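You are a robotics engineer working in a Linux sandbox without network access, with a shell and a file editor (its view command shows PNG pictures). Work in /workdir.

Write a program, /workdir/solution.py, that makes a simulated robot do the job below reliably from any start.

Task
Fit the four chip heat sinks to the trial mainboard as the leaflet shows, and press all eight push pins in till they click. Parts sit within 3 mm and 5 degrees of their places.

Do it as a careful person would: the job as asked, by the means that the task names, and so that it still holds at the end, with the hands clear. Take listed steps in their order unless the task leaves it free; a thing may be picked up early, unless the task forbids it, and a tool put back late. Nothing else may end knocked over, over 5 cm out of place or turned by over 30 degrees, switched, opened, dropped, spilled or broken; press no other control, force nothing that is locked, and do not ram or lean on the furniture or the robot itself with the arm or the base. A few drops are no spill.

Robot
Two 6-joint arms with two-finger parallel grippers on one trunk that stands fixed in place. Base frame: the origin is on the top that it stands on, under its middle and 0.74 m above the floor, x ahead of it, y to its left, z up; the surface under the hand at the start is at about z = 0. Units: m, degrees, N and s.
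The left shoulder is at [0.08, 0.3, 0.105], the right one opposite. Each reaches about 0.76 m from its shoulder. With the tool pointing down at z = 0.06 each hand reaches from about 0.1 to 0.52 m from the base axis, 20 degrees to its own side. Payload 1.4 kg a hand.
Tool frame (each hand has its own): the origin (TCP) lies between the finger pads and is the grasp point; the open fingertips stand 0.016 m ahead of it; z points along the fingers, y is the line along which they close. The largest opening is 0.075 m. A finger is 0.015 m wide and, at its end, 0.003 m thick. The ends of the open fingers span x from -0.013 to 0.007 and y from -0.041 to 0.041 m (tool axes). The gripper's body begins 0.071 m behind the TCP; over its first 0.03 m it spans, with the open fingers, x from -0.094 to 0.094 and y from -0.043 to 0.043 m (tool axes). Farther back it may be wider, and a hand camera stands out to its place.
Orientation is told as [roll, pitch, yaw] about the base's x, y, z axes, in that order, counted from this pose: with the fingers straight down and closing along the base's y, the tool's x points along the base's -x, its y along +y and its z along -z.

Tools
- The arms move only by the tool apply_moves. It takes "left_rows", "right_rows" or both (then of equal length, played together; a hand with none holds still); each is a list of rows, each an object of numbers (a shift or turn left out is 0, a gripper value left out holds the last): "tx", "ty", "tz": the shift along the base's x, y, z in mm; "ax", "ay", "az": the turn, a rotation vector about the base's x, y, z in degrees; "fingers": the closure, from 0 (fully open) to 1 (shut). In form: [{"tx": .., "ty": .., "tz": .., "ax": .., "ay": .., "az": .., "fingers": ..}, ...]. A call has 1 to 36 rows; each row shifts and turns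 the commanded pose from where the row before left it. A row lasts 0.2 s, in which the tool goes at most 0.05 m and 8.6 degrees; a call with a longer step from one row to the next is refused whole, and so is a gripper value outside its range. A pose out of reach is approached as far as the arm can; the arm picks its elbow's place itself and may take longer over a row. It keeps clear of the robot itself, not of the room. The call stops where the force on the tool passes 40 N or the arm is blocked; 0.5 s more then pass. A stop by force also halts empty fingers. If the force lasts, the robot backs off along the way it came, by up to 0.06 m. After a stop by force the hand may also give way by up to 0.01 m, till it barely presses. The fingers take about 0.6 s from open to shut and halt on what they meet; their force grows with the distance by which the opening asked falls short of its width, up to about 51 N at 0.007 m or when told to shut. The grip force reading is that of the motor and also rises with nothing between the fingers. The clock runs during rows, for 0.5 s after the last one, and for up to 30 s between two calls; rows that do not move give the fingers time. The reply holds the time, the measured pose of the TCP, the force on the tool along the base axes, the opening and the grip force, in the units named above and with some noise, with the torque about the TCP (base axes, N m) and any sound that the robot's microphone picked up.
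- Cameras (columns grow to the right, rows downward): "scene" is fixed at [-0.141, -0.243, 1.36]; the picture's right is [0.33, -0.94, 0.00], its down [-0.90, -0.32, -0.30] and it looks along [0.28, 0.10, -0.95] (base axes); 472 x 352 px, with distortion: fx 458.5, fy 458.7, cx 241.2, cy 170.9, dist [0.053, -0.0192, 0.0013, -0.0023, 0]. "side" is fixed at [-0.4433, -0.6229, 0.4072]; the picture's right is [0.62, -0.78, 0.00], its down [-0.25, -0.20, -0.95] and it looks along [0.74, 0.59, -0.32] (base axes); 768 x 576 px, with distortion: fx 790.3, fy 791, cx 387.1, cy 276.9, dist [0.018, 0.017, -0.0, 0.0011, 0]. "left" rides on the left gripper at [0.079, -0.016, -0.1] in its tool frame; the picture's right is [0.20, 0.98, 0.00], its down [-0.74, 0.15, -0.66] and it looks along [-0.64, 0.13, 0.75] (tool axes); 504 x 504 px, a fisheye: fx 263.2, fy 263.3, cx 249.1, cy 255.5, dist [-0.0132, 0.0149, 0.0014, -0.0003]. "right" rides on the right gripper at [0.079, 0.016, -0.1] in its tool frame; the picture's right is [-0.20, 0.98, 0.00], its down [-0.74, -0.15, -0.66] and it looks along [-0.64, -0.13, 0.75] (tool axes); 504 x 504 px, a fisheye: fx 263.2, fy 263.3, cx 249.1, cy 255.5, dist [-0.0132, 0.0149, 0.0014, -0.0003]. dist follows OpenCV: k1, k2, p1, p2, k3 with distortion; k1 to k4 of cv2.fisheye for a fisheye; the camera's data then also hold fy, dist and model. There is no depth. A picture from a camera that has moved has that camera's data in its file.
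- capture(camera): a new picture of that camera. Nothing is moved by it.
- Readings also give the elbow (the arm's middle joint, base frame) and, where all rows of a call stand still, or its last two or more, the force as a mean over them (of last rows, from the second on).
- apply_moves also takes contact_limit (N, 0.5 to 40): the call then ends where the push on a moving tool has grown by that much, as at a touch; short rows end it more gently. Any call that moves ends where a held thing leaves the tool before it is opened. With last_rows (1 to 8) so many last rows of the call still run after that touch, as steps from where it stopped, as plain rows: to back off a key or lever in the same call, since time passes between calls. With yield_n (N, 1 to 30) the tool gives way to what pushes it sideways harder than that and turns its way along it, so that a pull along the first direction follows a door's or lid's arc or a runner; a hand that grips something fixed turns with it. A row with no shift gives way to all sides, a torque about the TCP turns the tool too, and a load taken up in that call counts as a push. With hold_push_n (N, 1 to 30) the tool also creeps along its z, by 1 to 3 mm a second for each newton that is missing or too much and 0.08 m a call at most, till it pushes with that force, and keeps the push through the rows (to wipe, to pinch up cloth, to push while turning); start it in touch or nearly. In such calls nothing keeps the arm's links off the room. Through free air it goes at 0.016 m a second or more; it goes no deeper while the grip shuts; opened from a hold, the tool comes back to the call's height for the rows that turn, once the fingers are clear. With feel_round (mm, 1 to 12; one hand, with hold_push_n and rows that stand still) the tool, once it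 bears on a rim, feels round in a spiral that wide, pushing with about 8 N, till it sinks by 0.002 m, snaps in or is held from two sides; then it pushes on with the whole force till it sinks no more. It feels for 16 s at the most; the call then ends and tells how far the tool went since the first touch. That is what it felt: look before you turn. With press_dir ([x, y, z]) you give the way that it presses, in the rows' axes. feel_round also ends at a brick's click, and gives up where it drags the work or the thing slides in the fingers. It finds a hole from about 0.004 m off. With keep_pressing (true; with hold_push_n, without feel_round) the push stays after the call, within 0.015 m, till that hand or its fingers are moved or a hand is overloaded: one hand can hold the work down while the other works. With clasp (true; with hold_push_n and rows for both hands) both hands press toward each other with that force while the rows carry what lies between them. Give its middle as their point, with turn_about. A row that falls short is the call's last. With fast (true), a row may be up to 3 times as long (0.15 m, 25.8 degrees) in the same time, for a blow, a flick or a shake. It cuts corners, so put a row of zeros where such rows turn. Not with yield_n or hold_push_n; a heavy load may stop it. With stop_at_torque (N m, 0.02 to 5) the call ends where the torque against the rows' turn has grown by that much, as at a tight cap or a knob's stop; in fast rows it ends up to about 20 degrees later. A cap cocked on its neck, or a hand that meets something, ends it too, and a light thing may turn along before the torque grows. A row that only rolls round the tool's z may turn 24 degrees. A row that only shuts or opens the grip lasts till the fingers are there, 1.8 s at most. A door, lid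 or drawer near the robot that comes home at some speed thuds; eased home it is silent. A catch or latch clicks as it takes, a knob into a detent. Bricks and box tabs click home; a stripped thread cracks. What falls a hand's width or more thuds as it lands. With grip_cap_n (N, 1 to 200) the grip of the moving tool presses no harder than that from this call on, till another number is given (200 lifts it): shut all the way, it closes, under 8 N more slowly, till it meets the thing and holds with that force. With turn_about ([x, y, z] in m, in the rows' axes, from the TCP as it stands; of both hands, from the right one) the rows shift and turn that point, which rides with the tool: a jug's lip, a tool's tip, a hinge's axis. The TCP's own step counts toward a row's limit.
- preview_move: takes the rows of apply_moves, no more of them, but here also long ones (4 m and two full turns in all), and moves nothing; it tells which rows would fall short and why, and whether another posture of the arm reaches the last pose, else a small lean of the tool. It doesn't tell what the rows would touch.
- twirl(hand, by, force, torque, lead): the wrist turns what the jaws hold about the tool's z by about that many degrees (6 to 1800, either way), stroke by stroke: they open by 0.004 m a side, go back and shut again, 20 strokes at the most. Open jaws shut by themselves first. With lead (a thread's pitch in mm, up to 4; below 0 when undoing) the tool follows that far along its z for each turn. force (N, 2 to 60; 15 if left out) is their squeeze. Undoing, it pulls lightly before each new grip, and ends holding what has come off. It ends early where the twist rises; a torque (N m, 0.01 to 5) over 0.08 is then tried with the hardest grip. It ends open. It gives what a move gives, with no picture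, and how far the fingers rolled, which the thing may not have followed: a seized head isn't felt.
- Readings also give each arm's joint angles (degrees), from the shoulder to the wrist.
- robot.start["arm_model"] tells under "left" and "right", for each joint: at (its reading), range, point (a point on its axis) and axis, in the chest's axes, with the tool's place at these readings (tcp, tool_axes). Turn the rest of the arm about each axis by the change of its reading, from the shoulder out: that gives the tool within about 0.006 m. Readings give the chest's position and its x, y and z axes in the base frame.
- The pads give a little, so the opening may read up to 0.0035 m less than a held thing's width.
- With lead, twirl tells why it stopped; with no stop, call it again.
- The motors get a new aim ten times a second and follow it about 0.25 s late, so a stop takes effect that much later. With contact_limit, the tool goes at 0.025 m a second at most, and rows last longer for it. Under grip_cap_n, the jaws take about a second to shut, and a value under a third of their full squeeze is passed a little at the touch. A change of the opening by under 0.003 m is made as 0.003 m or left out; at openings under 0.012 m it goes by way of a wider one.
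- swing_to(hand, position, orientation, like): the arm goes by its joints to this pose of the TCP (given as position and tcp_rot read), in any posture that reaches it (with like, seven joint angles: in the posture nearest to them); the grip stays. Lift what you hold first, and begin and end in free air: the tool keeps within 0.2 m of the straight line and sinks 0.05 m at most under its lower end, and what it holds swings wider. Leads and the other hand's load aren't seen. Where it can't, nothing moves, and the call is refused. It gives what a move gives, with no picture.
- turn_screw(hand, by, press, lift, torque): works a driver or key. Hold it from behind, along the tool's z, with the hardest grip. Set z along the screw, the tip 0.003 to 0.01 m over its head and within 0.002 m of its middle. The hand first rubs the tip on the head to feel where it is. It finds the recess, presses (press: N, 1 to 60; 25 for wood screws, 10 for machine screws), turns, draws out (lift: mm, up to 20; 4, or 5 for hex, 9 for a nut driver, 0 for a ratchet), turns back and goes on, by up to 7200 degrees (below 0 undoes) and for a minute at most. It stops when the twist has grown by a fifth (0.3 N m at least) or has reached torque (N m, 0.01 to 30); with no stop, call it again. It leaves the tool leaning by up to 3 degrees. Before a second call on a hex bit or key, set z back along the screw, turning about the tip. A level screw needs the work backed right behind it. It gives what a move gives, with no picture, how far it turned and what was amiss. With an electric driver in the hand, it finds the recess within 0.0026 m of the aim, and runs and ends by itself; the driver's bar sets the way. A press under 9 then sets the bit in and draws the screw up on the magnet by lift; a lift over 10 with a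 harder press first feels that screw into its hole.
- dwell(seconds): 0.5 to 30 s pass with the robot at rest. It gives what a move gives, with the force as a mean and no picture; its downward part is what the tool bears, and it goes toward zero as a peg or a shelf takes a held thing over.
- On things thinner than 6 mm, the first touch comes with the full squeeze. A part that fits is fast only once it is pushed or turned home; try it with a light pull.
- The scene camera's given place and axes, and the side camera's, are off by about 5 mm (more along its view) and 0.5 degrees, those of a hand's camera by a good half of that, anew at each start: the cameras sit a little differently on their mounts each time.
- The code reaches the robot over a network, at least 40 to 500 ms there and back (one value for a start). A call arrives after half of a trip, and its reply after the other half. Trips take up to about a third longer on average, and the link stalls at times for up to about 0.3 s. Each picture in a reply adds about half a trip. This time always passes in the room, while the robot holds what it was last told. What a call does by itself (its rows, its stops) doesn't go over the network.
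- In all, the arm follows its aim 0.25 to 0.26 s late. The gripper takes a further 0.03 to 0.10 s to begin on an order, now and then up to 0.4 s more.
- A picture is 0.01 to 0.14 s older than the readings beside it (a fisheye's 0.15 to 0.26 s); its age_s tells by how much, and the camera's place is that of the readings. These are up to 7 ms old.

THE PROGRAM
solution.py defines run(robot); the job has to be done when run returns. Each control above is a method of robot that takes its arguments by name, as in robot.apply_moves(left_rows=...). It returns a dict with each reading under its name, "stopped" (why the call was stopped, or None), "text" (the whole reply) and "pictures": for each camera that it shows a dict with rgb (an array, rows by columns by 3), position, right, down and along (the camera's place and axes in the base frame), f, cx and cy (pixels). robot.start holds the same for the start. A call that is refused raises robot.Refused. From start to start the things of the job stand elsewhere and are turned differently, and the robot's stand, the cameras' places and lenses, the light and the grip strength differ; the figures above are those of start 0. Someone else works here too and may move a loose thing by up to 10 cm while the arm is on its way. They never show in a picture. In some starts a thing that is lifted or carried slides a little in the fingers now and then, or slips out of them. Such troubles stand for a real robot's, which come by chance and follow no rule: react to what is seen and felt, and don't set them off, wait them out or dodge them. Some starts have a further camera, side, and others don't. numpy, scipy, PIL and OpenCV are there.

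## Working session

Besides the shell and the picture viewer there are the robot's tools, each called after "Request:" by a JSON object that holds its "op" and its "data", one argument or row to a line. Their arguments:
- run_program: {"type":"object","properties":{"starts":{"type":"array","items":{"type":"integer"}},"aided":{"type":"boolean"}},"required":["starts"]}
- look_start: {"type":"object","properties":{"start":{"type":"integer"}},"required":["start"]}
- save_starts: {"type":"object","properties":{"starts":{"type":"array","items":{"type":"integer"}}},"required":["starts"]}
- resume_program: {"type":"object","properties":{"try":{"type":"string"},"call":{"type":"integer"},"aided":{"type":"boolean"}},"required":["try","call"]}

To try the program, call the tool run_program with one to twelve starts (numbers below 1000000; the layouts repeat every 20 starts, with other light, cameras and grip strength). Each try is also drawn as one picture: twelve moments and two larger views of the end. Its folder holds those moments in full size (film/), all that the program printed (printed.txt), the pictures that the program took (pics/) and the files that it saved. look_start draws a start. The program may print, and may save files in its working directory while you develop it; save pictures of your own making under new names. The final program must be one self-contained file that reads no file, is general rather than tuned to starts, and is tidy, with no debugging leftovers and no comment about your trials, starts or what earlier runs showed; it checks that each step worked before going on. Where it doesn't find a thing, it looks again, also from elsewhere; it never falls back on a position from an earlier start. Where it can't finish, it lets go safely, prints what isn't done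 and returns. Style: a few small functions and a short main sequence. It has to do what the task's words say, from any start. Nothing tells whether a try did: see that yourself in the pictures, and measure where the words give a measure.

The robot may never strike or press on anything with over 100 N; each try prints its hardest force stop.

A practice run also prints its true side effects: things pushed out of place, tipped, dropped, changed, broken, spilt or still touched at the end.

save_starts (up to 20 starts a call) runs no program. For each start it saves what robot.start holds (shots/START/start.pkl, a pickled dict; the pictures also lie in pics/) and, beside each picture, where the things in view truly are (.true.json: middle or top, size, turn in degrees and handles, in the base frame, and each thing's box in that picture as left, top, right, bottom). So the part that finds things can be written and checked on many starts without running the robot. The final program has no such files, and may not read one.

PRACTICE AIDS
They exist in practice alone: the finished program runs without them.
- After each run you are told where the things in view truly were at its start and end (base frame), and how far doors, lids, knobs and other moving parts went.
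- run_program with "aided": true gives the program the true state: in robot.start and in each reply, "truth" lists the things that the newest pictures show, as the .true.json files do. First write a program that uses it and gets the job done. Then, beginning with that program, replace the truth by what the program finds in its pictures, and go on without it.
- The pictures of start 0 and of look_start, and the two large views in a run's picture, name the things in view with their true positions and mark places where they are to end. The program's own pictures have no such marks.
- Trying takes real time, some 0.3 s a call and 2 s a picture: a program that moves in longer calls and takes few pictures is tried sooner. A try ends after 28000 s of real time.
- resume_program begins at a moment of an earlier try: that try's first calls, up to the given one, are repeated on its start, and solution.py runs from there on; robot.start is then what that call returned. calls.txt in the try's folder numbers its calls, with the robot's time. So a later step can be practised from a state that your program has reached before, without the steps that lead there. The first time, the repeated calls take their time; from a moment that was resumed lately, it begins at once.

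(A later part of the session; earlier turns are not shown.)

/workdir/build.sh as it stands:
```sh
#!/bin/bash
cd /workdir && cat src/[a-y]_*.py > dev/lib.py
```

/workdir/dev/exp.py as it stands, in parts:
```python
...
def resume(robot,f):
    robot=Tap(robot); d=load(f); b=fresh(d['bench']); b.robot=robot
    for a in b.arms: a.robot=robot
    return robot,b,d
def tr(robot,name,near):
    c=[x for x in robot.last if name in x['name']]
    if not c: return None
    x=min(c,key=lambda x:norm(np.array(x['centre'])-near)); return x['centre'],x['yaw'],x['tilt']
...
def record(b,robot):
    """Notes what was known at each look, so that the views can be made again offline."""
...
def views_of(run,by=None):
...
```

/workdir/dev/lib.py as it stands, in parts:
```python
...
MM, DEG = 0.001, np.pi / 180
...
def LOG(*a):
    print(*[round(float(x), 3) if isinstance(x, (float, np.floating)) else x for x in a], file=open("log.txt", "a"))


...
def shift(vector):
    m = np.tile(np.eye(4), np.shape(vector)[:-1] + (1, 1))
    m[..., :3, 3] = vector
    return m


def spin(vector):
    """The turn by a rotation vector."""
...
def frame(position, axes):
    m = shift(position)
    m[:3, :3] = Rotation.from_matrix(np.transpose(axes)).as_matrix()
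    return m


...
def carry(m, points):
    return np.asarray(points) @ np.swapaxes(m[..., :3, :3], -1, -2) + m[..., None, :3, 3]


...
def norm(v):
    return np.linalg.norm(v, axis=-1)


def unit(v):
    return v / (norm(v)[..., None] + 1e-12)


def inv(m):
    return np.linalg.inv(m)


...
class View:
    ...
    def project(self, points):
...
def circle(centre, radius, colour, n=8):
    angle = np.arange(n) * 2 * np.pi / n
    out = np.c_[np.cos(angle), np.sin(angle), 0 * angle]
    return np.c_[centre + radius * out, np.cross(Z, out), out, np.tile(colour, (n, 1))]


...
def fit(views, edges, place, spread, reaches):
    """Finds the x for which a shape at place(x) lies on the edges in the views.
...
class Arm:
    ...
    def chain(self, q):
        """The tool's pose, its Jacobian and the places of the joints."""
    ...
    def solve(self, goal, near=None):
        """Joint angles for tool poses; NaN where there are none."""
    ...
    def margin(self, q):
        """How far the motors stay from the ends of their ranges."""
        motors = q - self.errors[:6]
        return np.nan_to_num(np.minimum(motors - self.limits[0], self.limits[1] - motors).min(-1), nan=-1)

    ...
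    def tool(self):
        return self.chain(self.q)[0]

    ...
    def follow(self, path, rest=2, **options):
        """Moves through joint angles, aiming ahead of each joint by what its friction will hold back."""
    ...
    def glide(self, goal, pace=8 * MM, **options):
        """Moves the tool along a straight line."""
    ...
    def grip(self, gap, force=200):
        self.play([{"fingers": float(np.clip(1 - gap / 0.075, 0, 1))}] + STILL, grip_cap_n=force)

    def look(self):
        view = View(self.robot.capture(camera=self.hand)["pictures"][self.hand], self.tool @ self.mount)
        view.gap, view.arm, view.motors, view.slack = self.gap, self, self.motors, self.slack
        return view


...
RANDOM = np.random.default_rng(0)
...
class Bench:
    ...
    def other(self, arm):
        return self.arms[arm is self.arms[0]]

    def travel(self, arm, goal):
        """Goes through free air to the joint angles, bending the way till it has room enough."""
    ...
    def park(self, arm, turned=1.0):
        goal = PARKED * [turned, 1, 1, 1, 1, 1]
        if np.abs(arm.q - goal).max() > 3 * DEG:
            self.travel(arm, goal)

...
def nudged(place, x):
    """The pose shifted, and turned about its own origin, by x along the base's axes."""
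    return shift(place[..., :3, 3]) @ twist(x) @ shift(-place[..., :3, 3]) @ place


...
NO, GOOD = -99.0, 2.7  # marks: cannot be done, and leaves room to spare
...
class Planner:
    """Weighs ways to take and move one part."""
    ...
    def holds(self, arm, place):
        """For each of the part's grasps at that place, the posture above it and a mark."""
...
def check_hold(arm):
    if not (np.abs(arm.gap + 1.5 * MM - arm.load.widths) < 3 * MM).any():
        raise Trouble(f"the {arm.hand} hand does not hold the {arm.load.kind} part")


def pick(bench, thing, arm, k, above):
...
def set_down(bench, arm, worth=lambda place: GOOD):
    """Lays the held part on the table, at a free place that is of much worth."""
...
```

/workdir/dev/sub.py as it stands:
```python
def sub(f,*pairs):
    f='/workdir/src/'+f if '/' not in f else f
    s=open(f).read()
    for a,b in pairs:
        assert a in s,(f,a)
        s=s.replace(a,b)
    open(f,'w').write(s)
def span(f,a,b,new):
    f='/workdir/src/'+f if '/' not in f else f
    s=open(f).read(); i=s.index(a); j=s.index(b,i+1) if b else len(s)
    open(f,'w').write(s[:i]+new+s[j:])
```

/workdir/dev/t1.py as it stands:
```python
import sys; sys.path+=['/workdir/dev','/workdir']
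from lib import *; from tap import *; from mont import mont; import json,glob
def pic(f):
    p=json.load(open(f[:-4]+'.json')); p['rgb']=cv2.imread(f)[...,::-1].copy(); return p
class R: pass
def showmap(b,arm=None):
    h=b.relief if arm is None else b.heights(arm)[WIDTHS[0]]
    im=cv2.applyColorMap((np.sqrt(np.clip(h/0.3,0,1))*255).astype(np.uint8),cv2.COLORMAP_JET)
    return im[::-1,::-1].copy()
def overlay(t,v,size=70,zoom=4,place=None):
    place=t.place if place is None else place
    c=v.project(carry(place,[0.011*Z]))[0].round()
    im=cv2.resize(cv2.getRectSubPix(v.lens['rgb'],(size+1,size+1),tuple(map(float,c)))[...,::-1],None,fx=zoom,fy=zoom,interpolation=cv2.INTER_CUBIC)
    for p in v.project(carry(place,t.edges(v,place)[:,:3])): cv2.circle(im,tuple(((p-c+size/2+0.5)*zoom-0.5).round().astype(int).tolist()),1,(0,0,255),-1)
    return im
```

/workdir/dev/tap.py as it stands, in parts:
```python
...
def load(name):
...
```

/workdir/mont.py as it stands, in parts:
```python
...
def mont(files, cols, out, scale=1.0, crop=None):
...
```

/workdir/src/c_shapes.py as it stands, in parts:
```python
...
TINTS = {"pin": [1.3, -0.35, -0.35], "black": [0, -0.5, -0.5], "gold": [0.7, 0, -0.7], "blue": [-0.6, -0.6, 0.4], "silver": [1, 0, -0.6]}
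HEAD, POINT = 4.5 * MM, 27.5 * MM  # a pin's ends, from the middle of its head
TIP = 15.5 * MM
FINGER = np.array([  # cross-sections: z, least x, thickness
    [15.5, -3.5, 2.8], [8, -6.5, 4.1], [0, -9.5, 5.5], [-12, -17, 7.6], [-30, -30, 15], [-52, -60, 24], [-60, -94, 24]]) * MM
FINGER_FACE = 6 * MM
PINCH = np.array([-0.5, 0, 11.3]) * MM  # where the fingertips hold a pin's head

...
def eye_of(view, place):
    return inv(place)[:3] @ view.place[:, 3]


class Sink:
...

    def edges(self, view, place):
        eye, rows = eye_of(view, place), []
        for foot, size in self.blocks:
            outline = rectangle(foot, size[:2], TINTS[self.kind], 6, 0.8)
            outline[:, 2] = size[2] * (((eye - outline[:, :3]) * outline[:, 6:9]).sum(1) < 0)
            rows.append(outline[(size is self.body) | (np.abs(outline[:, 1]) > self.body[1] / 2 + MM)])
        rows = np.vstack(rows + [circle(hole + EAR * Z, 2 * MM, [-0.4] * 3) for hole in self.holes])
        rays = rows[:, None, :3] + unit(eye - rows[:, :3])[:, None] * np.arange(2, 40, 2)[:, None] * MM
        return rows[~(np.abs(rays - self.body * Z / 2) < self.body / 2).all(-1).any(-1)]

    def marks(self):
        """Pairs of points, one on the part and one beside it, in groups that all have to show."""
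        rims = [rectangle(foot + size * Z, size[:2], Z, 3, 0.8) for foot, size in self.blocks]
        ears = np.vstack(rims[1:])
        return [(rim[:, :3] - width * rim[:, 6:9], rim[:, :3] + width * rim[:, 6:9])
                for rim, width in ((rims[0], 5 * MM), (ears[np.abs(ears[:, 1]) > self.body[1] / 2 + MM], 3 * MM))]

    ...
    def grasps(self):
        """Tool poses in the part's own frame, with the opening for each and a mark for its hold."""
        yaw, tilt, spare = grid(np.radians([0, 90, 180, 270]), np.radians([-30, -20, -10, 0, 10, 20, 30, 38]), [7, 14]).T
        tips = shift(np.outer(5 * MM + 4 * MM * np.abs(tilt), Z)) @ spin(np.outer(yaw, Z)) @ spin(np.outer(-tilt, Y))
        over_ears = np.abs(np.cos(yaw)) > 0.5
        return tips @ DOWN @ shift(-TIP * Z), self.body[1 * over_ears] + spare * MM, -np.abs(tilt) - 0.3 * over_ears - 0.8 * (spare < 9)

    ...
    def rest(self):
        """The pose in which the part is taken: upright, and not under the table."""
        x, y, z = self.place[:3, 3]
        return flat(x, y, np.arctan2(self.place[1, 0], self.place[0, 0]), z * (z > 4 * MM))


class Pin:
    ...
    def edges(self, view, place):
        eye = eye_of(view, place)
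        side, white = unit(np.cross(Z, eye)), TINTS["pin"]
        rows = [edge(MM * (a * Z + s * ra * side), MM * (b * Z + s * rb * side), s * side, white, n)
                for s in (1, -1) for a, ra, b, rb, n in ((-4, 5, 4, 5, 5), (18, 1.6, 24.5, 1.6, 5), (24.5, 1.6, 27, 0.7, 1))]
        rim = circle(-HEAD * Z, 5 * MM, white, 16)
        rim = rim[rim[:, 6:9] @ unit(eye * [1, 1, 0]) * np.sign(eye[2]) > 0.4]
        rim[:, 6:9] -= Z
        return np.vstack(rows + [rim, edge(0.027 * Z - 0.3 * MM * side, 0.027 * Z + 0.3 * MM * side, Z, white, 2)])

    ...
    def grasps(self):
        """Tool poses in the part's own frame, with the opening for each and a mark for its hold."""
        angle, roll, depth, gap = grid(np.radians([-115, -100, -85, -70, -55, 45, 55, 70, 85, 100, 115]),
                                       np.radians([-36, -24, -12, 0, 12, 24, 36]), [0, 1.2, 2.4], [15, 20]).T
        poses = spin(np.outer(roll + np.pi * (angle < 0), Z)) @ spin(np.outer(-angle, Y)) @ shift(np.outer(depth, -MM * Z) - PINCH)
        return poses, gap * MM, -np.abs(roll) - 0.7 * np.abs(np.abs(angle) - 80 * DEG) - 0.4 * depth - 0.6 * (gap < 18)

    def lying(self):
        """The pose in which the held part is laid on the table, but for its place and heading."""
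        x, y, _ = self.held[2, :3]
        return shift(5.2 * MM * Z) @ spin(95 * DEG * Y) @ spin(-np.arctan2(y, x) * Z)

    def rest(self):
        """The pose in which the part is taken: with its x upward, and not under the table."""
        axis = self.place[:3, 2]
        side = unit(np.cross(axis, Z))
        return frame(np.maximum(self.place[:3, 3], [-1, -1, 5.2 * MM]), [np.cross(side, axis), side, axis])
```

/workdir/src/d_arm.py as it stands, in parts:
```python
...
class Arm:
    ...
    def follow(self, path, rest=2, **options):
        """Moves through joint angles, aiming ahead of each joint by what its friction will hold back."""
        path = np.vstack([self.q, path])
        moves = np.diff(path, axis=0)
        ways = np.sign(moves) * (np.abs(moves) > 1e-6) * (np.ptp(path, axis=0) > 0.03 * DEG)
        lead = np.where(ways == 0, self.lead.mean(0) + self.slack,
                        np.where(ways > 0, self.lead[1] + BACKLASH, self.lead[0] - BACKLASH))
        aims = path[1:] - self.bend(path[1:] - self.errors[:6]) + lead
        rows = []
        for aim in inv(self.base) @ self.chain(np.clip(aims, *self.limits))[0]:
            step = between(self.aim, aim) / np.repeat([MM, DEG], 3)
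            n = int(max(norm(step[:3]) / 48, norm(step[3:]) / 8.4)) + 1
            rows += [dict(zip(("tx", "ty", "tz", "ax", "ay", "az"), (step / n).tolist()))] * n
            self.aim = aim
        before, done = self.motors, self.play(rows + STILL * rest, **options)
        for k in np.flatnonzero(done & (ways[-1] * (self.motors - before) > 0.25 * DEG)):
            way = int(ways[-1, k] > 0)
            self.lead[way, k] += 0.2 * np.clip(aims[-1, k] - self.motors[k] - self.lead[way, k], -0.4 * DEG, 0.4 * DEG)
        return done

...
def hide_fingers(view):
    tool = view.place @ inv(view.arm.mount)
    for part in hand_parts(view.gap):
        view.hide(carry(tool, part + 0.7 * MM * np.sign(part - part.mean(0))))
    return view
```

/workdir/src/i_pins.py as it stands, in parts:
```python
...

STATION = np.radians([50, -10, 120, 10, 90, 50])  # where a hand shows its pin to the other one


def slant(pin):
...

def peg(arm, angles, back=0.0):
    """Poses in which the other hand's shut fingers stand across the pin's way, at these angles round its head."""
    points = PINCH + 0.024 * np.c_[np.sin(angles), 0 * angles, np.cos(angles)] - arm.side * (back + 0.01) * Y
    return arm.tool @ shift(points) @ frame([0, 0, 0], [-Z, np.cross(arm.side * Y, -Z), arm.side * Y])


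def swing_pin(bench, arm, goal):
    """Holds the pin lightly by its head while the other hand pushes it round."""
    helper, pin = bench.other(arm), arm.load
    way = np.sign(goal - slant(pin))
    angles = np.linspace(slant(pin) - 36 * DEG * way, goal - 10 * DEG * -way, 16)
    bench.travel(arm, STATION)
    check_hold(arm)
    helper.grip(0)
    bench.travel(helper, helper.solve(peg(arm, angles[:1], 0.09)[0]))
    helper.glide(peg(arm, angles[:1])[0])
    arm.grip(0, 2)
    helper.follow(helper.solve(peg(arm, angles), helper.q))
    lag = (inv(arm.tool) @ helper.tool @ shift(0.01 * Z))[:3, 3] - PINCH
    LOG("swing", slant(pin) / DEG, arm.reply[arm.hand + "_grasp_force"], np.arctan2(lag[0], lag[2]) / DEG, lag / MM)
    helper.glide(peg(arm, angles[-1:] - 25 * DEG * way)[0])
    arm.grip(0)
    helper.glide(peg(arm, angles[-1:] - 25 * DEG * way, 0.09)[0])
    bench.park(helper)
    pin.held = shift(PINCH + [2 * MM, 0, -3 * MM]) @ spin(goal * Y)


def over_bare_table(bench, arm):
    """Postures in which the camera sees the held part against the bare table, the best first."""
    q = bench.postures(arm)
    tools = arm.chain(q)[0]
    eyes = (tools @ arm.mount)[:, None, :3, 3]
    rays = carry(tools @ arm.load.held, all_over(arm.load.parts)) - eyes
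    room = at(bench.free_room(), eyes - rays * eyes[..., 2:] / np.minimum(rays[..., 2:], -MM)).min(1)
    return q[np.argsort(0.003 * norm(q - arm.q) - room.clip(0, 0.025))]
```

View /workdir/tmp/a.png

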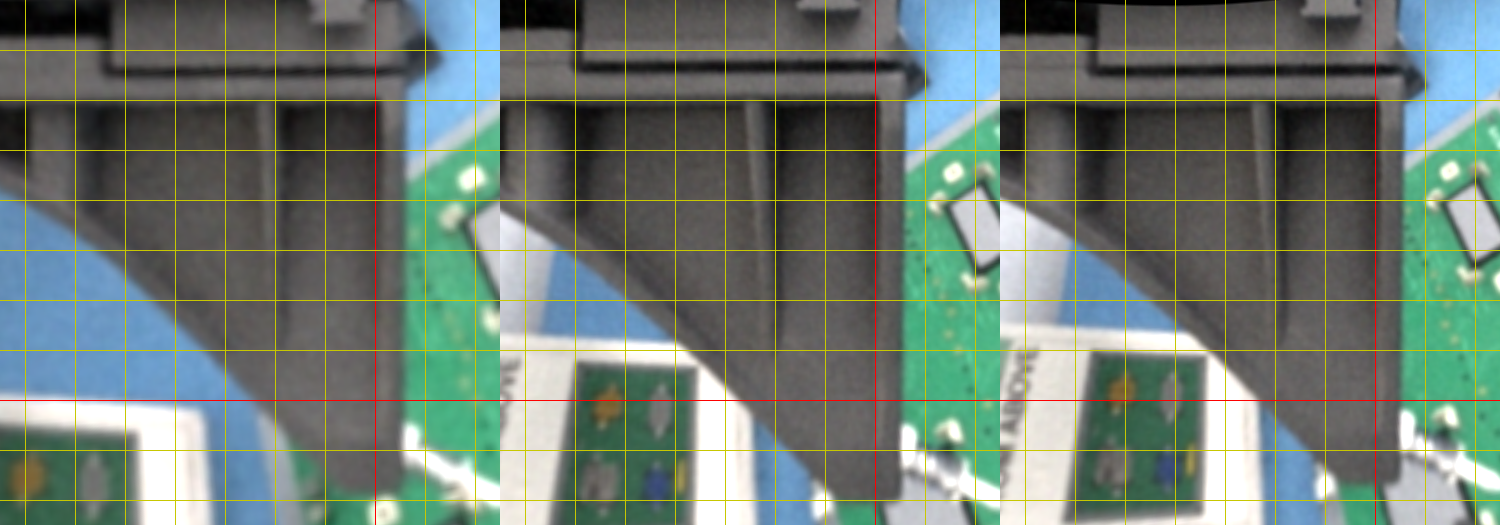

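```bash
cd /workdir && cat > tmp/e.py <<'E'
import sys; sys.path.insert(0,'dev')
from sub import *
sub('c_shapes.py',("[15.5, -3.5, 2.8], [8, -6.5, 4.1], [0, -9.5, 5.5], [-12, -17, 7.6], [-30, -30, 15], [-52, -60, 24], [-60, -94, 24]","[15.5, -8, 2.8], [8, -15.5, 4.1], [0, -23, 5.5], [-12, -34, 7.6], [-30, -53, 15], [-52, -90, 24], [-60, -94, 24]"),
("PINCH = np.array([-0.5, 0, 11.3])","PINCH = np.array([-2, 0, 11.3])"))
span('i_pins.py','def peg(','def swing_pin','''def peg(arm, tool, angles, back=0.0):
    """Poses in which a finger of the other, open hand stands across the pin's way, at these angles round its head."""
    points = PIVOT + 0.02 * np.c_[np.sin(angles), 0 * angles, np.cos(angles)] + arm.side * FLIP * (back - 7 * MM) * Y
    facing = frame([0, 0, 0], [-X, -arm.side * FLIP * Z, -arm.side * FLIP * Y])
    return tool @ shift(points) @ facing @ shift([-FINGER_FACE, -arm.side * FLIP * 0.03, -TIP])


''')
sub('i_pins.py',("# where a hand shows its pin to the other one\n","# where a hand shows its pin to the other one\nPIVOT, FLIP = PINCH + np.array([1.5, 0, -3]) * MM, -1\n"))
E
python tmp/e.py; ./build.sh; cat > tmp/v.py <<'E'
import sys; sys.path+=['/workdir/dev']
from t1 import *; import lib
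d=load('runs/026_start0/s1.pkl'); b=d['bench']; h,a=b.arms
print(a.limits/DEG)
for x in b.arms: x.errors=0*x.errors
print(np.linalg.det(np.array([-X,-Z,-Y])))
q=RANDOM.uniform(*np.radians([[30,-20,50,0,55,-112],[85,60,140,80,125,112]]),(400000,6)); T=a.chain(q)[0]; p=T[:,:3,3]
k=(abs(p[:,1])<0.05)&(p[:,2]>0.1)&(p[:,2]<0.15)&(p[:,0]>0.17)&(p[:,0]<0.34)&(T[:,2,2]<-0.55); q,T=q[k],T[k]; print(len(q))
for F in (1,-1):
    lib.FLIP=F; ok=(T[:,2,1]*a.side*F>0.55); qq,TT=q[ok],T[ok]
    if not len(qq): continue
    qs=np.stack([h.solve(peg(a,TT,np.array([an*DEG]),bk)) for an,bk in ((130,0),(30,0),(130,0.06),(50,0.06))],1)
    allq=np.concatenate([qs,qq[:,None]],1)
    m=h.margin(allq).min(1)/DEG; y=np.nan_to_num(abs(allq[...,4]/DEG-90).max(1),nan=99); tilt=np.arccos(np.minimum(-TT[:,2,2],TT[:,2,1]*a.side*F))/DEG
    sc=np.minimum(m,20)-0.3*y-0.7*tilt
    for i in np.argsort(-sc)[:3]: print(F,round(m[i]),round(y[i]),round(tilt[i]),qq[i]/DEG,TT[i,:3,3],qs[i,0]/DEG,qs[i,1]/DEG)
E
python tmp/v.py
```

```text
[[-148.  -88.    2.  -88.    2. -118.]
 [ 173.  118.  175.   88.  178.  118.]]
1.0
4502
1 20 43 48 [ 69.32 -17.3  136.33  13.53  96.11 -93.85] [0.24 0.01 0.13] [ 32.07  10.2  102.92  51.58  49.2   12.51] [ 28.34  10.7  106.95  50.22  48.31   7.69]
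1 21 47 47 [ 70.88 -18.64 138.97  17.67 106.89 -87.08] [ 0.25 -0.02  0.12] [36.54 21.44 93.45 50.84 44.5   5.31] [33.41 22.93 96.38 49.55 43.81  0.94]
1 27 46 48 [ 80.93 -16.53 135.14  18.89  98.77 -91.  ] [0.18 0.03 0.12] [ 34.04  -9.41 128.94  34.53  48.5   26.61] [ 29.7   -8.83 133.42  33.08  46.72  21.25]
-1 20 34 47 [ 48.8   -1.34 115.19  36.43  55.78  34.12] [0.19 0.02 0.14] [ 87.93 -34.34 147.81  22.66 108.83 -82.19] [ 87.51 -40.23 154.76  21.5  108.53 -82.51]
-1 20 30 53 [ 42.22  -4.33 112.43  48.65  59.72  32.94] [ 0.21 -0.02  0.15] [ 76.9  -29.04 147.82   8.42  93.57 -93.01] [ 74.66 -32.48 154.93   4.68  91.78 -94.36]
-1 27 39 50 [ 43.79 -18.83 130.08  30.    57.28  24.97] [ 0.19 -0.03  0.14] [ 93.68 -14.96 140.63  14.85 123.14 -87.09] [ 92.8  -19.52 148.13  11.48 122.58 -87.89]
```

```bash
cd /workdir && sed -i 's/sc=np.minimum(m,20)-0.3\*y-0.7\*tilt/sc=np.minimum(m,15)-0.3*y-0.7*tilt-0.4*np.nan_to_num(allq[...,2].max(1)\/DEG-125).clip(0)-100*abs(TT[:,1,3])/; s/(400000,6)/(1000000,6)/; s/T=a.chain(q)\[0\]/T=np.concatenate([a.chain(x)[0] for x in np.split(q,10)])/' tmp/v.py && python tmp/v.py
```

```text
[[-148.  -88.    2.  -88.    2. -118.]
 [ 173.  118.  175.   88.  178.  118.]]
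1.0
11193
1 16 45 46 [ 66.17 -13.72 128.81  19.34  93.84 -97.09] [0.26 0.02 0.15] [28.5  11.71 98.45 55.48 46.51  9.48] [ 24.95  12.37 102.44  54.17  45.73   4.68]
1 17 46 46 [ 69.03 -18.89 133.65  21.49  95.53 -89.37] [0.24 0.   0.14] [33.59 15.01 98.94 54.06 45.04 11.8 ] [ 30.25  15.56 103.18  52.58  44.44   7.13]
1 16 48 48 [  55.67  -19.6   131.82   30.5    62.09 -101.69] [ 0.22 -0.    0.13] [ 33.06   7.69 114.88  43.74  43.49  37.55] [ 30.28   6.23 121.2   41.77  42.9   33.59]
-1 15 26 49 [ 46.73 -12.25 122.72  32.87  64.11  39.55] [ 0.2  -0.    0.14] [  79.76  -32.76  149.07   14.92   99.4  -100.05] [  76.02  -37.62  155.78   12.73   96.59 -102.53]
-1 16 28 50 [ 45.84 -10.26 120.68  30.22  62.03  32.08] [0.22 0.   0.15] [ 81.97 -30.54 147.96  15.66 109.48 -99.45] [  78.59  -36.03  154.77   13.6   106.99 -101.86]
-1 17 27 50 [ 48.11 -13.81 126.71  36.41  62.76  53.29] [ 0.17 -0.01  0.13] [ 75.93 -35.14 149.87  16.01  80.91 -96.95] [ 72.64 -39.23 156.6   13.76  78.43 -99.14]
```

```bash
cd /workdir && cat > tmp/e.py <<'E'
import sys; sys.path.insert(0,'dev')
from sub import *
sub('c_shapes.py',('''        x, y, _ = self.held[2, :3]
        return shift(5.2 * MM * Z) @ spin(95 * DEG * Y) @ spin(-np.arctan2(y, x) * Z)''','''        x, y, z = self.held[2, :3]
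        pitch = min(85 * DEG, np.arccos(z) + 35 * DEG)
        return shift(max(5.2 * MM, 0.03 * np.cos(pitch)) * Z) @ spin((np.pi - pitch) * Y) @ spin(-np.arctan2(y, x) * Z)'''))
span('i_pins.py','STATION =','def over_bare_table','''STATION = np.radians([68, -16, 132, 20, 95, -93])  # where a hand shows its pin to the other one
PIVOT = PINCH + np.array([1.5, 0, -3]) * MM


def slant(pin):
    """The angle between the held pin and the fingers, toward the camera's side."""
    return np.arctan2(pin.held[0, 2], pin.held[2, 2])


def peg(arm, angles, back=0.0):
    """Poses in which a finger of the other, open hand stands across the pin's way, at these angles round its head."""
    points = PIVOT + 0.02 * np.c_[np.sin(angles), 0 * angles, np.cos(angles)] + arm.side * (back - 7 * MM) * Y
    facing = frame([0, 0, 0], [-X, -arm.side * Z, -arm.side * Y])
    return arm.tool @ shift(points) @ facing @ shift([-FINGER_FACE, -arm.side * 0.03, -TIP])


def swing_pin(bench, arm, goal):
    """Holds the pin lightly by its head while the other hand pushes it round."""
    helper, pin = bench.other(arm), arm.load
    angles = np.linspace(slant(pin) + 35 * DEG, goal + 3 * DEG, 20)
    bench.travel(arm, STATION)
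    check_hold(arm)
    helper.grip(0.06)
    bench.travel(helper, helper.solve(peg(arm, angles[:1], 0.08)[0]))
    helper.glide(peg(arm, angles[:1])[0])
    helper.look()
    arm.grip(0, 2)
    helper.follow(helper.solve(peg(arm, angles), helper.q))
    helper.look()
    lag = (inv(arm.tool) @ helper.tool @ shift([FINGER_FACE, arm.side * 0.03, TIP]))[:3, 3] - PIVOT
    LOG("swing", slant(pin) / DEG, arm.reply[arm.hand + "_grasp_force"], np.arctan2(lag[0], lag[2]) / DEG, lag / MM)
    helper.glide(peg(arm, angles[-1:] + 25 * DEG)[0])
    arm.grip(0)
    helper.glide(peg(arm, angles[-1:] + 25 * DEG, 0.08)[0])
    bench.park(helper)
    pin.held = shift(PIVOT) @ spin(goal * Y)


''')
E
python tmp/e.py; ./build.sh
cat > solution.py <<'E'
import sys; sys.path.insert(0,'/workdir/dev')
from exp import *
def run(robot):
    robot,b,d=resume(robot,'/workdir/runs/026_start0/s1.pkl'); record(b,robot)
    for t in b.things:
        if t.kind!='pin': t.place=b.board@t.seat
    pins=[t for t in b.things if t.kind=='pin']; n=0
    for t in pins:
      for a in b.arms:
        p=Planner(b,t); above,m=p.holds(a,t.rest()); g=inv(t.grasps()[0]); m[g[:,0,2]<0]=NO; k=m.argmax()
        if m[k]<1.5: continue
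        LOG('plan',m[k],np.arctan2(g[k,0,2],g[k,2,2])/DEG)
        pick(b,t,a,k,above[k])
        swing_pin(b,a,25*DEG)
        for q in over_bare_table(b,a)[:2]:
            b.travel(a,q); v=a.look(); c=tr(robot,'pin',a.tool[:3,3])
            LOG('true',a.gap,(inv(a.tool)@np.r_[c[0]-np.array([3,1,0])*MM,1])[:3]*1000,c[1:],[(round(x/DEG),round(np.arccos(-(a.tool@spin(x*Y))[2,2])/DEG)) for x in np.radians([10,25,40])])
        set_down(b,a); b.park(a); break
    print(robot.n,time.process_time())
E
```

```text
(no output)
```

Request:
{"op": "resume_program", "data": {
  "try": "026_start0",
  "call": 206,
  "aided": true
}}

```text
start 0: the program ran to its end; ended at 1024 s after 257 calls; force stops 0; side effects: none; picture: runs/029_start0/film.png
truly, at the start (base frame, m): chip heat sink middle [0.396, 0.153, 0.013], turned 8.0 degrees; chip heat sink middle [0.203, 0.183, 0.009], turned -162.0 degrees; chip heat sink middle [0.372, 0.257, 0.012], turned -73.0 degrees; chip heat sink middle [0.184, 0.016, 0.008], turned 129.0 degrees; push pin middle [0.3, -0.411, 0.004], turned 80.0 degrees; push pin middle [0.268, -0.121, 0.011], turned -170.0 degrees; push pin middle [0.173, -0.417, 0.004], turned 114.0 degrees; push pin middle [0.219, -0.079, 0.004], turned -164.0 degrees; push pin middle [0.452, -0.029, 0.011], turned -84.0 degrees; push pin middle [0.479, -0.202, 0.004], turned -40.0 degrees; push pin middle [0.272, -0.221, 0.004], turned -63.0 degrees; push pin middle [0.157, -0.091, 0.004], turned -47.0 degrees; carton middle [0.48, 0.475, 0.045], turned 0.0 degrees; carton middle [0.48, -0.555, 0.045], turned 0.0 degrees; trial mainboard leaflet middle [0.607, 0.068, 0.133], turned -95.0 degrees; carton middle [0.48, 0.705, 0.045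], turned 0.0 degrees
truly, at the end (base frame, m): chip heat sink middle [0.4, 0.008, 0.026], turned -90.0 degrees; chip heat sink middle [0.402, -0.114, 0.025], turned -90.0 degrees; chip heat sink middle [0.318, 0.014, 0.025], turned -90.0 degrees; chip heat sink middle [0.32, -0.104, 0.021], turned 90.0 degrees; push pin middle [0.089, 0.076, 0.004], turned 59.0 degrees; push pin middle [0.215, -0.152, 0.004], turned -133.0 degrees; push pin middle [0.217, -0.084, 0.004], turned -133.0 degrees; push pin middle [0.096, 0.153, 0.004], turned -151.0 degrees; push pin middle [0.223, 0.061, 0.004], turned 64.0 degrees; push pin middle [0.092, -0.032, 0.004], turned 65.0 degrees; push pin middle [0.093, -0.102, 0.004], turned 65.0 degrees; carton middle [0.48, -0.555, 0.045], turned 0.0 degrees; carton middle [0.48, 0.475, 0.045], turned 0.0 degrees; carton middle [0.48, 0.705, 0.045], turned 0.0 degrees; fin pack middle [0.285, 0.925, 0.01], turned -90.0 degrees
257 15.830223138
```

```bash
cd /workdir && cat runs/029_start0/log.txt; grep -v "None \[.*\[\]$" runs/029_start0/tap.txt | grep -v capture | cut -c1-300 | head -20; cat > dev/sh2.py <<'E'
import sys; sys.path+=['/workdir/dev']
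from t1 import *; from exp import views_of
ims=[]
for v in views_of(sys.argv[1],sys.argv[2] if len(sys.argv)>2 and sys.argv[2] else None):
    a=v.arm; p=carry(a.tool,[[6*MM,(1 if a.hand=='right' else -1)*-0.03*(v.gap>0.055),TIP]])[0]; c=v.project(p); n=int(sys.argv[3]) if len(sys.argv)>3 else 100
    im=cv2.resize(cv2.getRectSubPix(v.lens['rgb'],(n,n),(float(c[0]),float(c[1]-10)))[...,::-1],(250,250),interpolation=cv2.INTER_CUBIC); cv2.putText(im,'%d %s'%(v.r['n'],v.r['by'][0]),(3,12),0,0.45,(0,0,255),1); ims.append(im)
mont(ims[-30:],int(sys.argv[4]) if len(sys.argv)>4 else 5,'/workdir/tmp/a.png')
E
python dev/sh2.py runs/029_start0
```

```text
plan 3.361 85.0
pick pin right 355 0.867 [ 0.24  2.33 -0.52  3.04  4.48  0.73]
down False True [-1.01 -0.07  0.74 -0.04  0.34 -0.06] [-0.7, 0.4, 4.2]
held 0.009 [-1.44  0.   11.82]
swing 85.153 5.3 45.978 [13.22  5.47 12.78]
true 0.009 [ 8.37  0.85 15.92] (-104.0, 65) [(10, 42), (25, 49), (40, 58)]
true 0.009 [ 7.56  0.03 16.68] (-81.0, 71) [(10, 43), (25, 52), (40, 63)]
set down (2.7, np.int64(5)) [ 0.1  -0.04  0.02]
down True True [-0.2  -0.94 -0.49 -0.08 -0.05  0.09] [-0.3, -0.2, 1.0]
plan 3.056 100.0
pick pin right 397 0.859 [ 1.01 -0.43 -0.81 -4.21 -0.52 -1.31]
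down True True [-0.4   0.06  2.67  0.01  0.1  -0.03] [-0.3, -1.3, 5.0]
held 0.008 [-1.44  0.   13.64]
swing 99.932 6.0 50.343 [14.59  4.8  12.09]
true 0.008 [ 8.27 -0.04 16.92] (-85.0, 92) [(10, 46), (25, 56), (40, 68)]
true 0.008 [ 8.82  0.87 17.34] (-118.0, 75) [(10, 33), (25, 40), (40, 51)]
set down (2.7, np.int64(5)) [0.1  0.07 0.02]
down True True [-0.89  0.74  0.04  0.05 -0.1  -0.17] [0.4, -0.3, 1.3]
plan 2.312 115.0
pick pin right 443 0.634 [ 0.28  1.22  0.2  -2.89 -3.36  0.15]
down False True [ 0.21  0.08  1.34  0.15 -0.09 -0.13] [-0.5, -0.3, 3.6]
held 0.008 [-1.15  0.   14.56]
swing 115.157 5.8 47.425 [14.38  4.37 13.21]
true 0.008 [ 9.24  0.44 18.68] (64.0, 65) [(10, 40), (25, 42), (40, 47)]
true 0.008 [ 9.04  0.88 18.97] (104.0, 74) [(10, 31), (25, 39), (40, 50)]
set down (2.7, np.int64(11)) [0.21 0.07 0.02]
down True True [-0.33  0.07 -0.64  0.04 -0.17  0.08] [0.0, 0.0, 0.6]
plan 3.639 85.0
pick pin left 355 0.888 [ 0.61  0.1  -1.02 -1.21  1.24  0.09]
down True True [ 0.65  1.99  0.57  0.05 -0.1   0.27] [0.1, -0.5, 1.0]
held 0.009 [-0.86  0.   11.06]
swing 85.114 5.2 44.003 [12.35 -6.67 12.79]
true 0.009 [ 7.58  0.11 17.54] (125.0, 31) [(10, 26), (25, 22), (40, 27)]
true 0.009 [ 6.1   0.15 16.87] (118.0, 79) [(10, 43), (25, 58), (40, 73)]
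set down (2.7, np.int64(28)) [0.1  0.14 0.02]
down True True [-0.56  2.59  1.01  0.5   0.33 -0.07] [0.6, 0.7, 1.3]
plan 3.639 85.0
pick pin right 355 0.795 [ 0.66  1.96 -0.45  5.08  3.09  0.85]
down False True [-0.89 -0.61  0.3  -0.23  0.18  0.16] [-1.8, 1.0, 4.7]
held 0.009 [-0.97  0.   11.38]
swing 85.181 5.5 47.359 [13.5   4.9  12.43]
true 0.009 [ 6.57  1.01 15.82] (-80.0, 63) [(10, 43), (25, 49), (40, 58)]
true 0.009 [ 6.63 -0.05 15.62] (-86.0, 70) [(10, 45), (25, 54), (40, 64)]
set down (2.7, np.int64(17)) [ 0.1  -0.11  0.02]
down True True [-0.22 -0.57 -0.32 -0.25  0.11 -0.06] [-0.2, 0.4, 2.0]
plan 3.639 85.0
pick pin right 355 0.844 [ 0.72 -0.89 -0.37 -1.47 11.12 -1.73]
down True True [-0.9  -0.12  0.25 -0.19 -0.11 -0.07] [0.2, -0.3, 4.4]
held 0.009 [-2.45  0.   11.32]
swing 85.012 6.3 48.2 [11.9   5.64 10.64]
true 0.008 [10.22  0.42 15.71] (-87.0, 70) [(10, 34), (25, 40), (40, 50)]
true 0.008 [10.68  0.21 15.55] (-73.0, 81) [(10, 48), (25, 54), (40, 63)]
set down (2.7, np.int64(10)) [ 0.21 -0.07  0.02]
down True True [-0.08  0.25  0.08  0.3   0.12 -0.21] [0.2, -0.4, 0.3]
plan 3.429 85.0
pick pin right 361 0.73 [ 0.26  0.79 -0.48 -3.11 -2.02 -1.1 ]
down True True [ 0.83 -0.25  1.29  0.18 -0.15 -0.21] [-1.1, 0.3, 3.9]
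held 0.009 [-2.24  0.   11.89]
swing 85.012 5.8 42.689 [13.2   6.75 14.31]
true 0.009 [ 6.1   0.11 17.06] (-94.0, 61) [(10, 35), (25, 40), (40, 48)]
true 0.009 [ 6.73  0.67 17.01] (-68.0, 47) [(10, 31), (25, 30), (40, 35)]
set down (2.7, np.int64(46)) [ 0.21 -0.14  0.02]
down True True [-0.58  0.17 -0.52  0.05  0.    0.02] [1.0, -1.9, 1.9]
```

View /workdir/tmp/a.png

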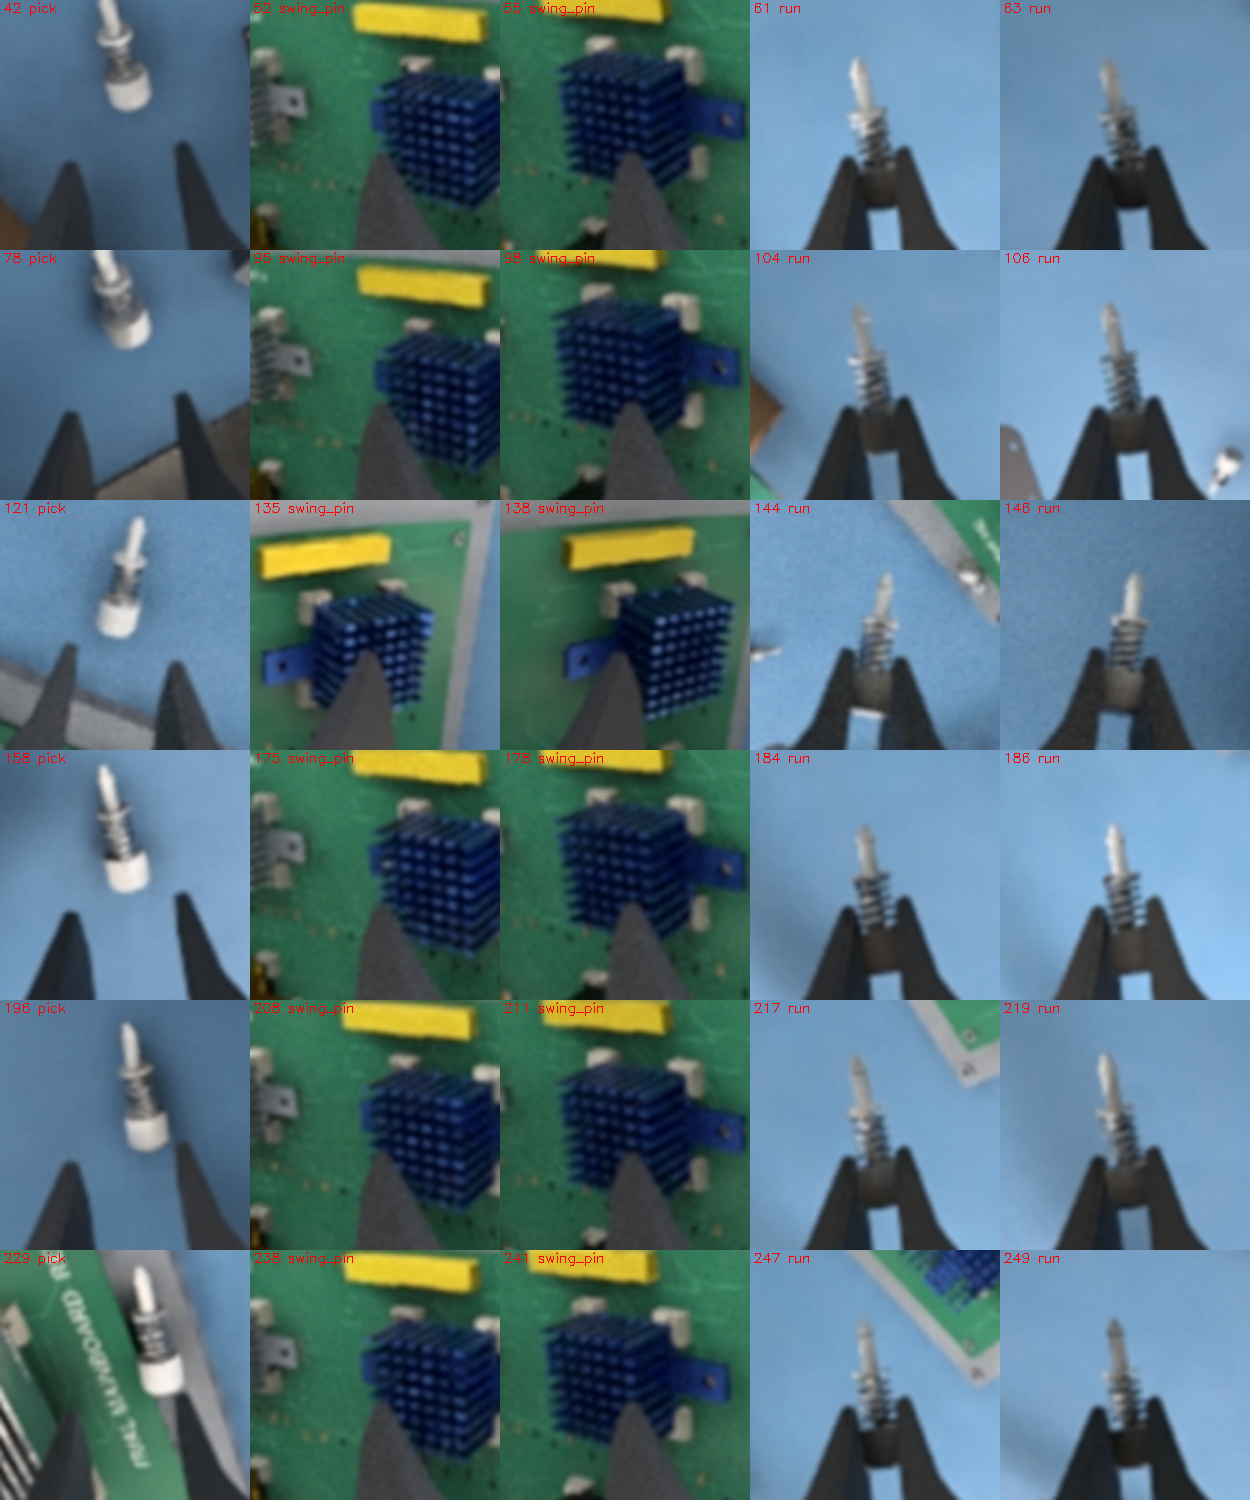

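```bash
cd /workdir && cat > tmp/e.py <<'E'
import sys; sys.path.insert(0,'dev')
from sub import *
sub('c_shapes.py',('''    def edges(self, view, place):
        eye = eye_of(view, place)
        side, white = unit(np.cross(Z, eye)), TINTS["pin"]''','''    def edges(self, view, place, white=TINTS["pin"]):
        eye = eye_of(view, place)
        side = unit(np.cross(Z, eye))'''),("rim = circle(-HEAD * Z, 5 * MM, white, 16)","rim = circle(-HEAD * Z, 5 * MM, white, 24)"),
('''    def marks(self):
        head =''','''    def held_edges(self, view, place):
        """In the fingers' shade the pin is not bright, but it is still less blue than the table."""
        return self.edges(view, place, [0.9, 0, -0.9])[[*range(5, 11), *range(16, 22), *range(-11, 0)]]

    def marks(self):
        head ='''))
sub('d_arm.py',("for k in np.flatnonzero(done & (ways","for k in np.flatnonzero((done and not options) & (ways"))
E
python tmp/e.py; ./build.sh; cat > tmp/v.py <<'E'
import sys; sys.path+=['/workdir/dev']
from t1 import *; from exp import views_of
U=np.repeat([MM,DEG],3); ims=[]
def true_alpha(v):
    c=min([x for x in v.r['truth'] if 'pin' in x['name']],key=lambda x:norm(x['centre']-v.arm.tool[:3,3]))
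    al=np.radians(np.arange(-20,120,0.25)); ax=(v.arm.tool@spin(np.outer(al,Y)))[:,:3,2]
    e=abs(np.arccos(-ax[:,2])/DEG-c['tilt'])**2+(((np.arctan2(ax[:,1],ax[:,0])/DEG-c['yaw']+90)%180-90)*np.sin(c['tilt']*DEG))**2*(c['tilt']>50)
    return al[e.argmin()]/DEG,e.min()**.5
for v in views_of(sys.argv[1]):
    if v.r['by'][0]!='run': continue
    hide_fingers(v); t=v.r['load']; T=v.arm.tool; F=[]
    for al in (10,30,50,70,90):
        s0=shift(PIVOT)@spin(al*DEG*Y)
        x,s,c=fit([v],t.held_edges,lambda x:T@nudged(s0,x),np.array([2,0.25,2,0.5,15,0.5])*U,(8,5,3,2)); F.append((s,nudged(s0,x),np.sqrt(np.diag(c))/U))
    s,h,c=max(F,key=lambda f:f[0]); t.held=h
    print(v.r['n'],np.round(true_alpha(v),1),'fit',round(slant(t)/DEG,1),h[:3,3]*1000,round(h[1,2]/DEG,1),c[[0,2,4]],[(round(f[0],2),round(np.arctan2(f[1][0,2],f[1][2,2])/DEG)) for f in F])
    t.edges=t.held_edges if 0 else t.edges
    ims.append(overlay(t,v,76,4,T@h))
mont(ims,5,'tmp/a.png')
E
python tmp/v.py runs/029_start0 | sed 's/np.float64//g'
```

```text
29 [-20.   24.4] fit 41.5 [ 1.35 -0.26  8.5 ] -0.4 [1.27 1.3  3.64] [((0.82), 24), ((1.0), 41), ((1.0), 45), ((1.0), 57), ((1.0), 85)]
31 [-20.   35.9] fit 44.5 [ 0.76 -0.2   8.76] -0.3 [1.34 1.26 4.63] [((0.88), 23), ((1.0), 44), ((1.0), 54), ((1.0), 59), ((1.0), 84)]
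61 [-20.   58.6] fit 53.4 [ 1.4  -0.08  8.37] -0.2 [0.91 1.51 2.62] [((0.65), 3), ((1.0), 53), ((1.0), 55), ((1.0), 54), ((1.0), 82)]
63 [ 3.  44.2] fit 52.9 [ 1.32 -0.1   8.43] -0.3 [0.91 1.5  2.52] [((0.65), 3), ((1.0), 53), ((1.0), 55), ((1.0), 54), ((1.0), 83)]
104 [-8.2 21.9] fit 55.7 [1.58 0.02 9.81] -0.0 [0.81 0.78 5.78] [((0.65), 4), ((0.76), 20), ((1.0), 56), ((1.0), 58), ((0.88), 73)]
106 [-13.8  44.6] fit 58.2 [ 1.17  0.06 10.29] 0.0 [0.57 0.81 4.87] [((0.62), 3), ((0.81), 29), ((1.0), 58), ((1.0), 60), ((1.0), 81)]
144 [46.8  0. ] fit 44.8 [-0.06  0.09  8.  ] 0.2 [1.36 1.25 5.03] [((0.62), 5), ((1.0), 45), ((1.0), 47), ((1.0), 56), ((1.0), 82)]
146 [37.2 83.9] fit 36.2 [1.51 0.18 8.53] 0.3 [1.21 1.35 2.81] [((0.65), 3), ((1.0), 36), ((1.0), 36), ((1.0), 37), ((1.0), 89)]
184 [-20.   19.9] fit 41.6 [-0.33 -0.16  7.17] -0.2 [1.34 1.28 4.06] [((0.69), 20), ((1.0), 42), ((1.0), 44), ((1.0), 50), ((1.0), 82)]
186 [-20.   33.2] fit 42.9 [-0.52 -0.13  7.33] -0.2 [1.35 1.26 4.42] [((0.5), 3), ((1.0), 43), ((1.0), 44), ((1.0), 54), ((0.94), 82)]
217 [-20.   32.5] fit 56.6 [ 1.78 -0.16  8.78] -0.3 [0.9  1.54 3.07] [((0.62), 5), ((0.76), 29), ((1.0), 57), ((1.0), 57), ((1.0), 79)]
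219 [-20.   36.5] fit 57.4 [ 1.85 -0.18  8.8 ] -0.4 [0.89 1.55 3.21] [((0.59), 4), ((0.76), 35), ((1.0), 57), ((1.0), 59), ((1.0), 80)]
247 [-20.   19.9] fit 44.7 [ 0.09 -0.04  8.41] -0.1 [1.36 1.25 4.88] [((0.81), 19), ((1.0), 45), ((1.0), 49), ((1.0), 52), ((1.0), 53)]
249 [-17.8   0.1] fit 45.0 [-0.12  0.01  8.42] -0.1 [1.37 1.23 5.08] [((0.81), 20), ((1.0), 45), ((1.0), 47), ((1.0), 51), ((1.0), 54)]
```

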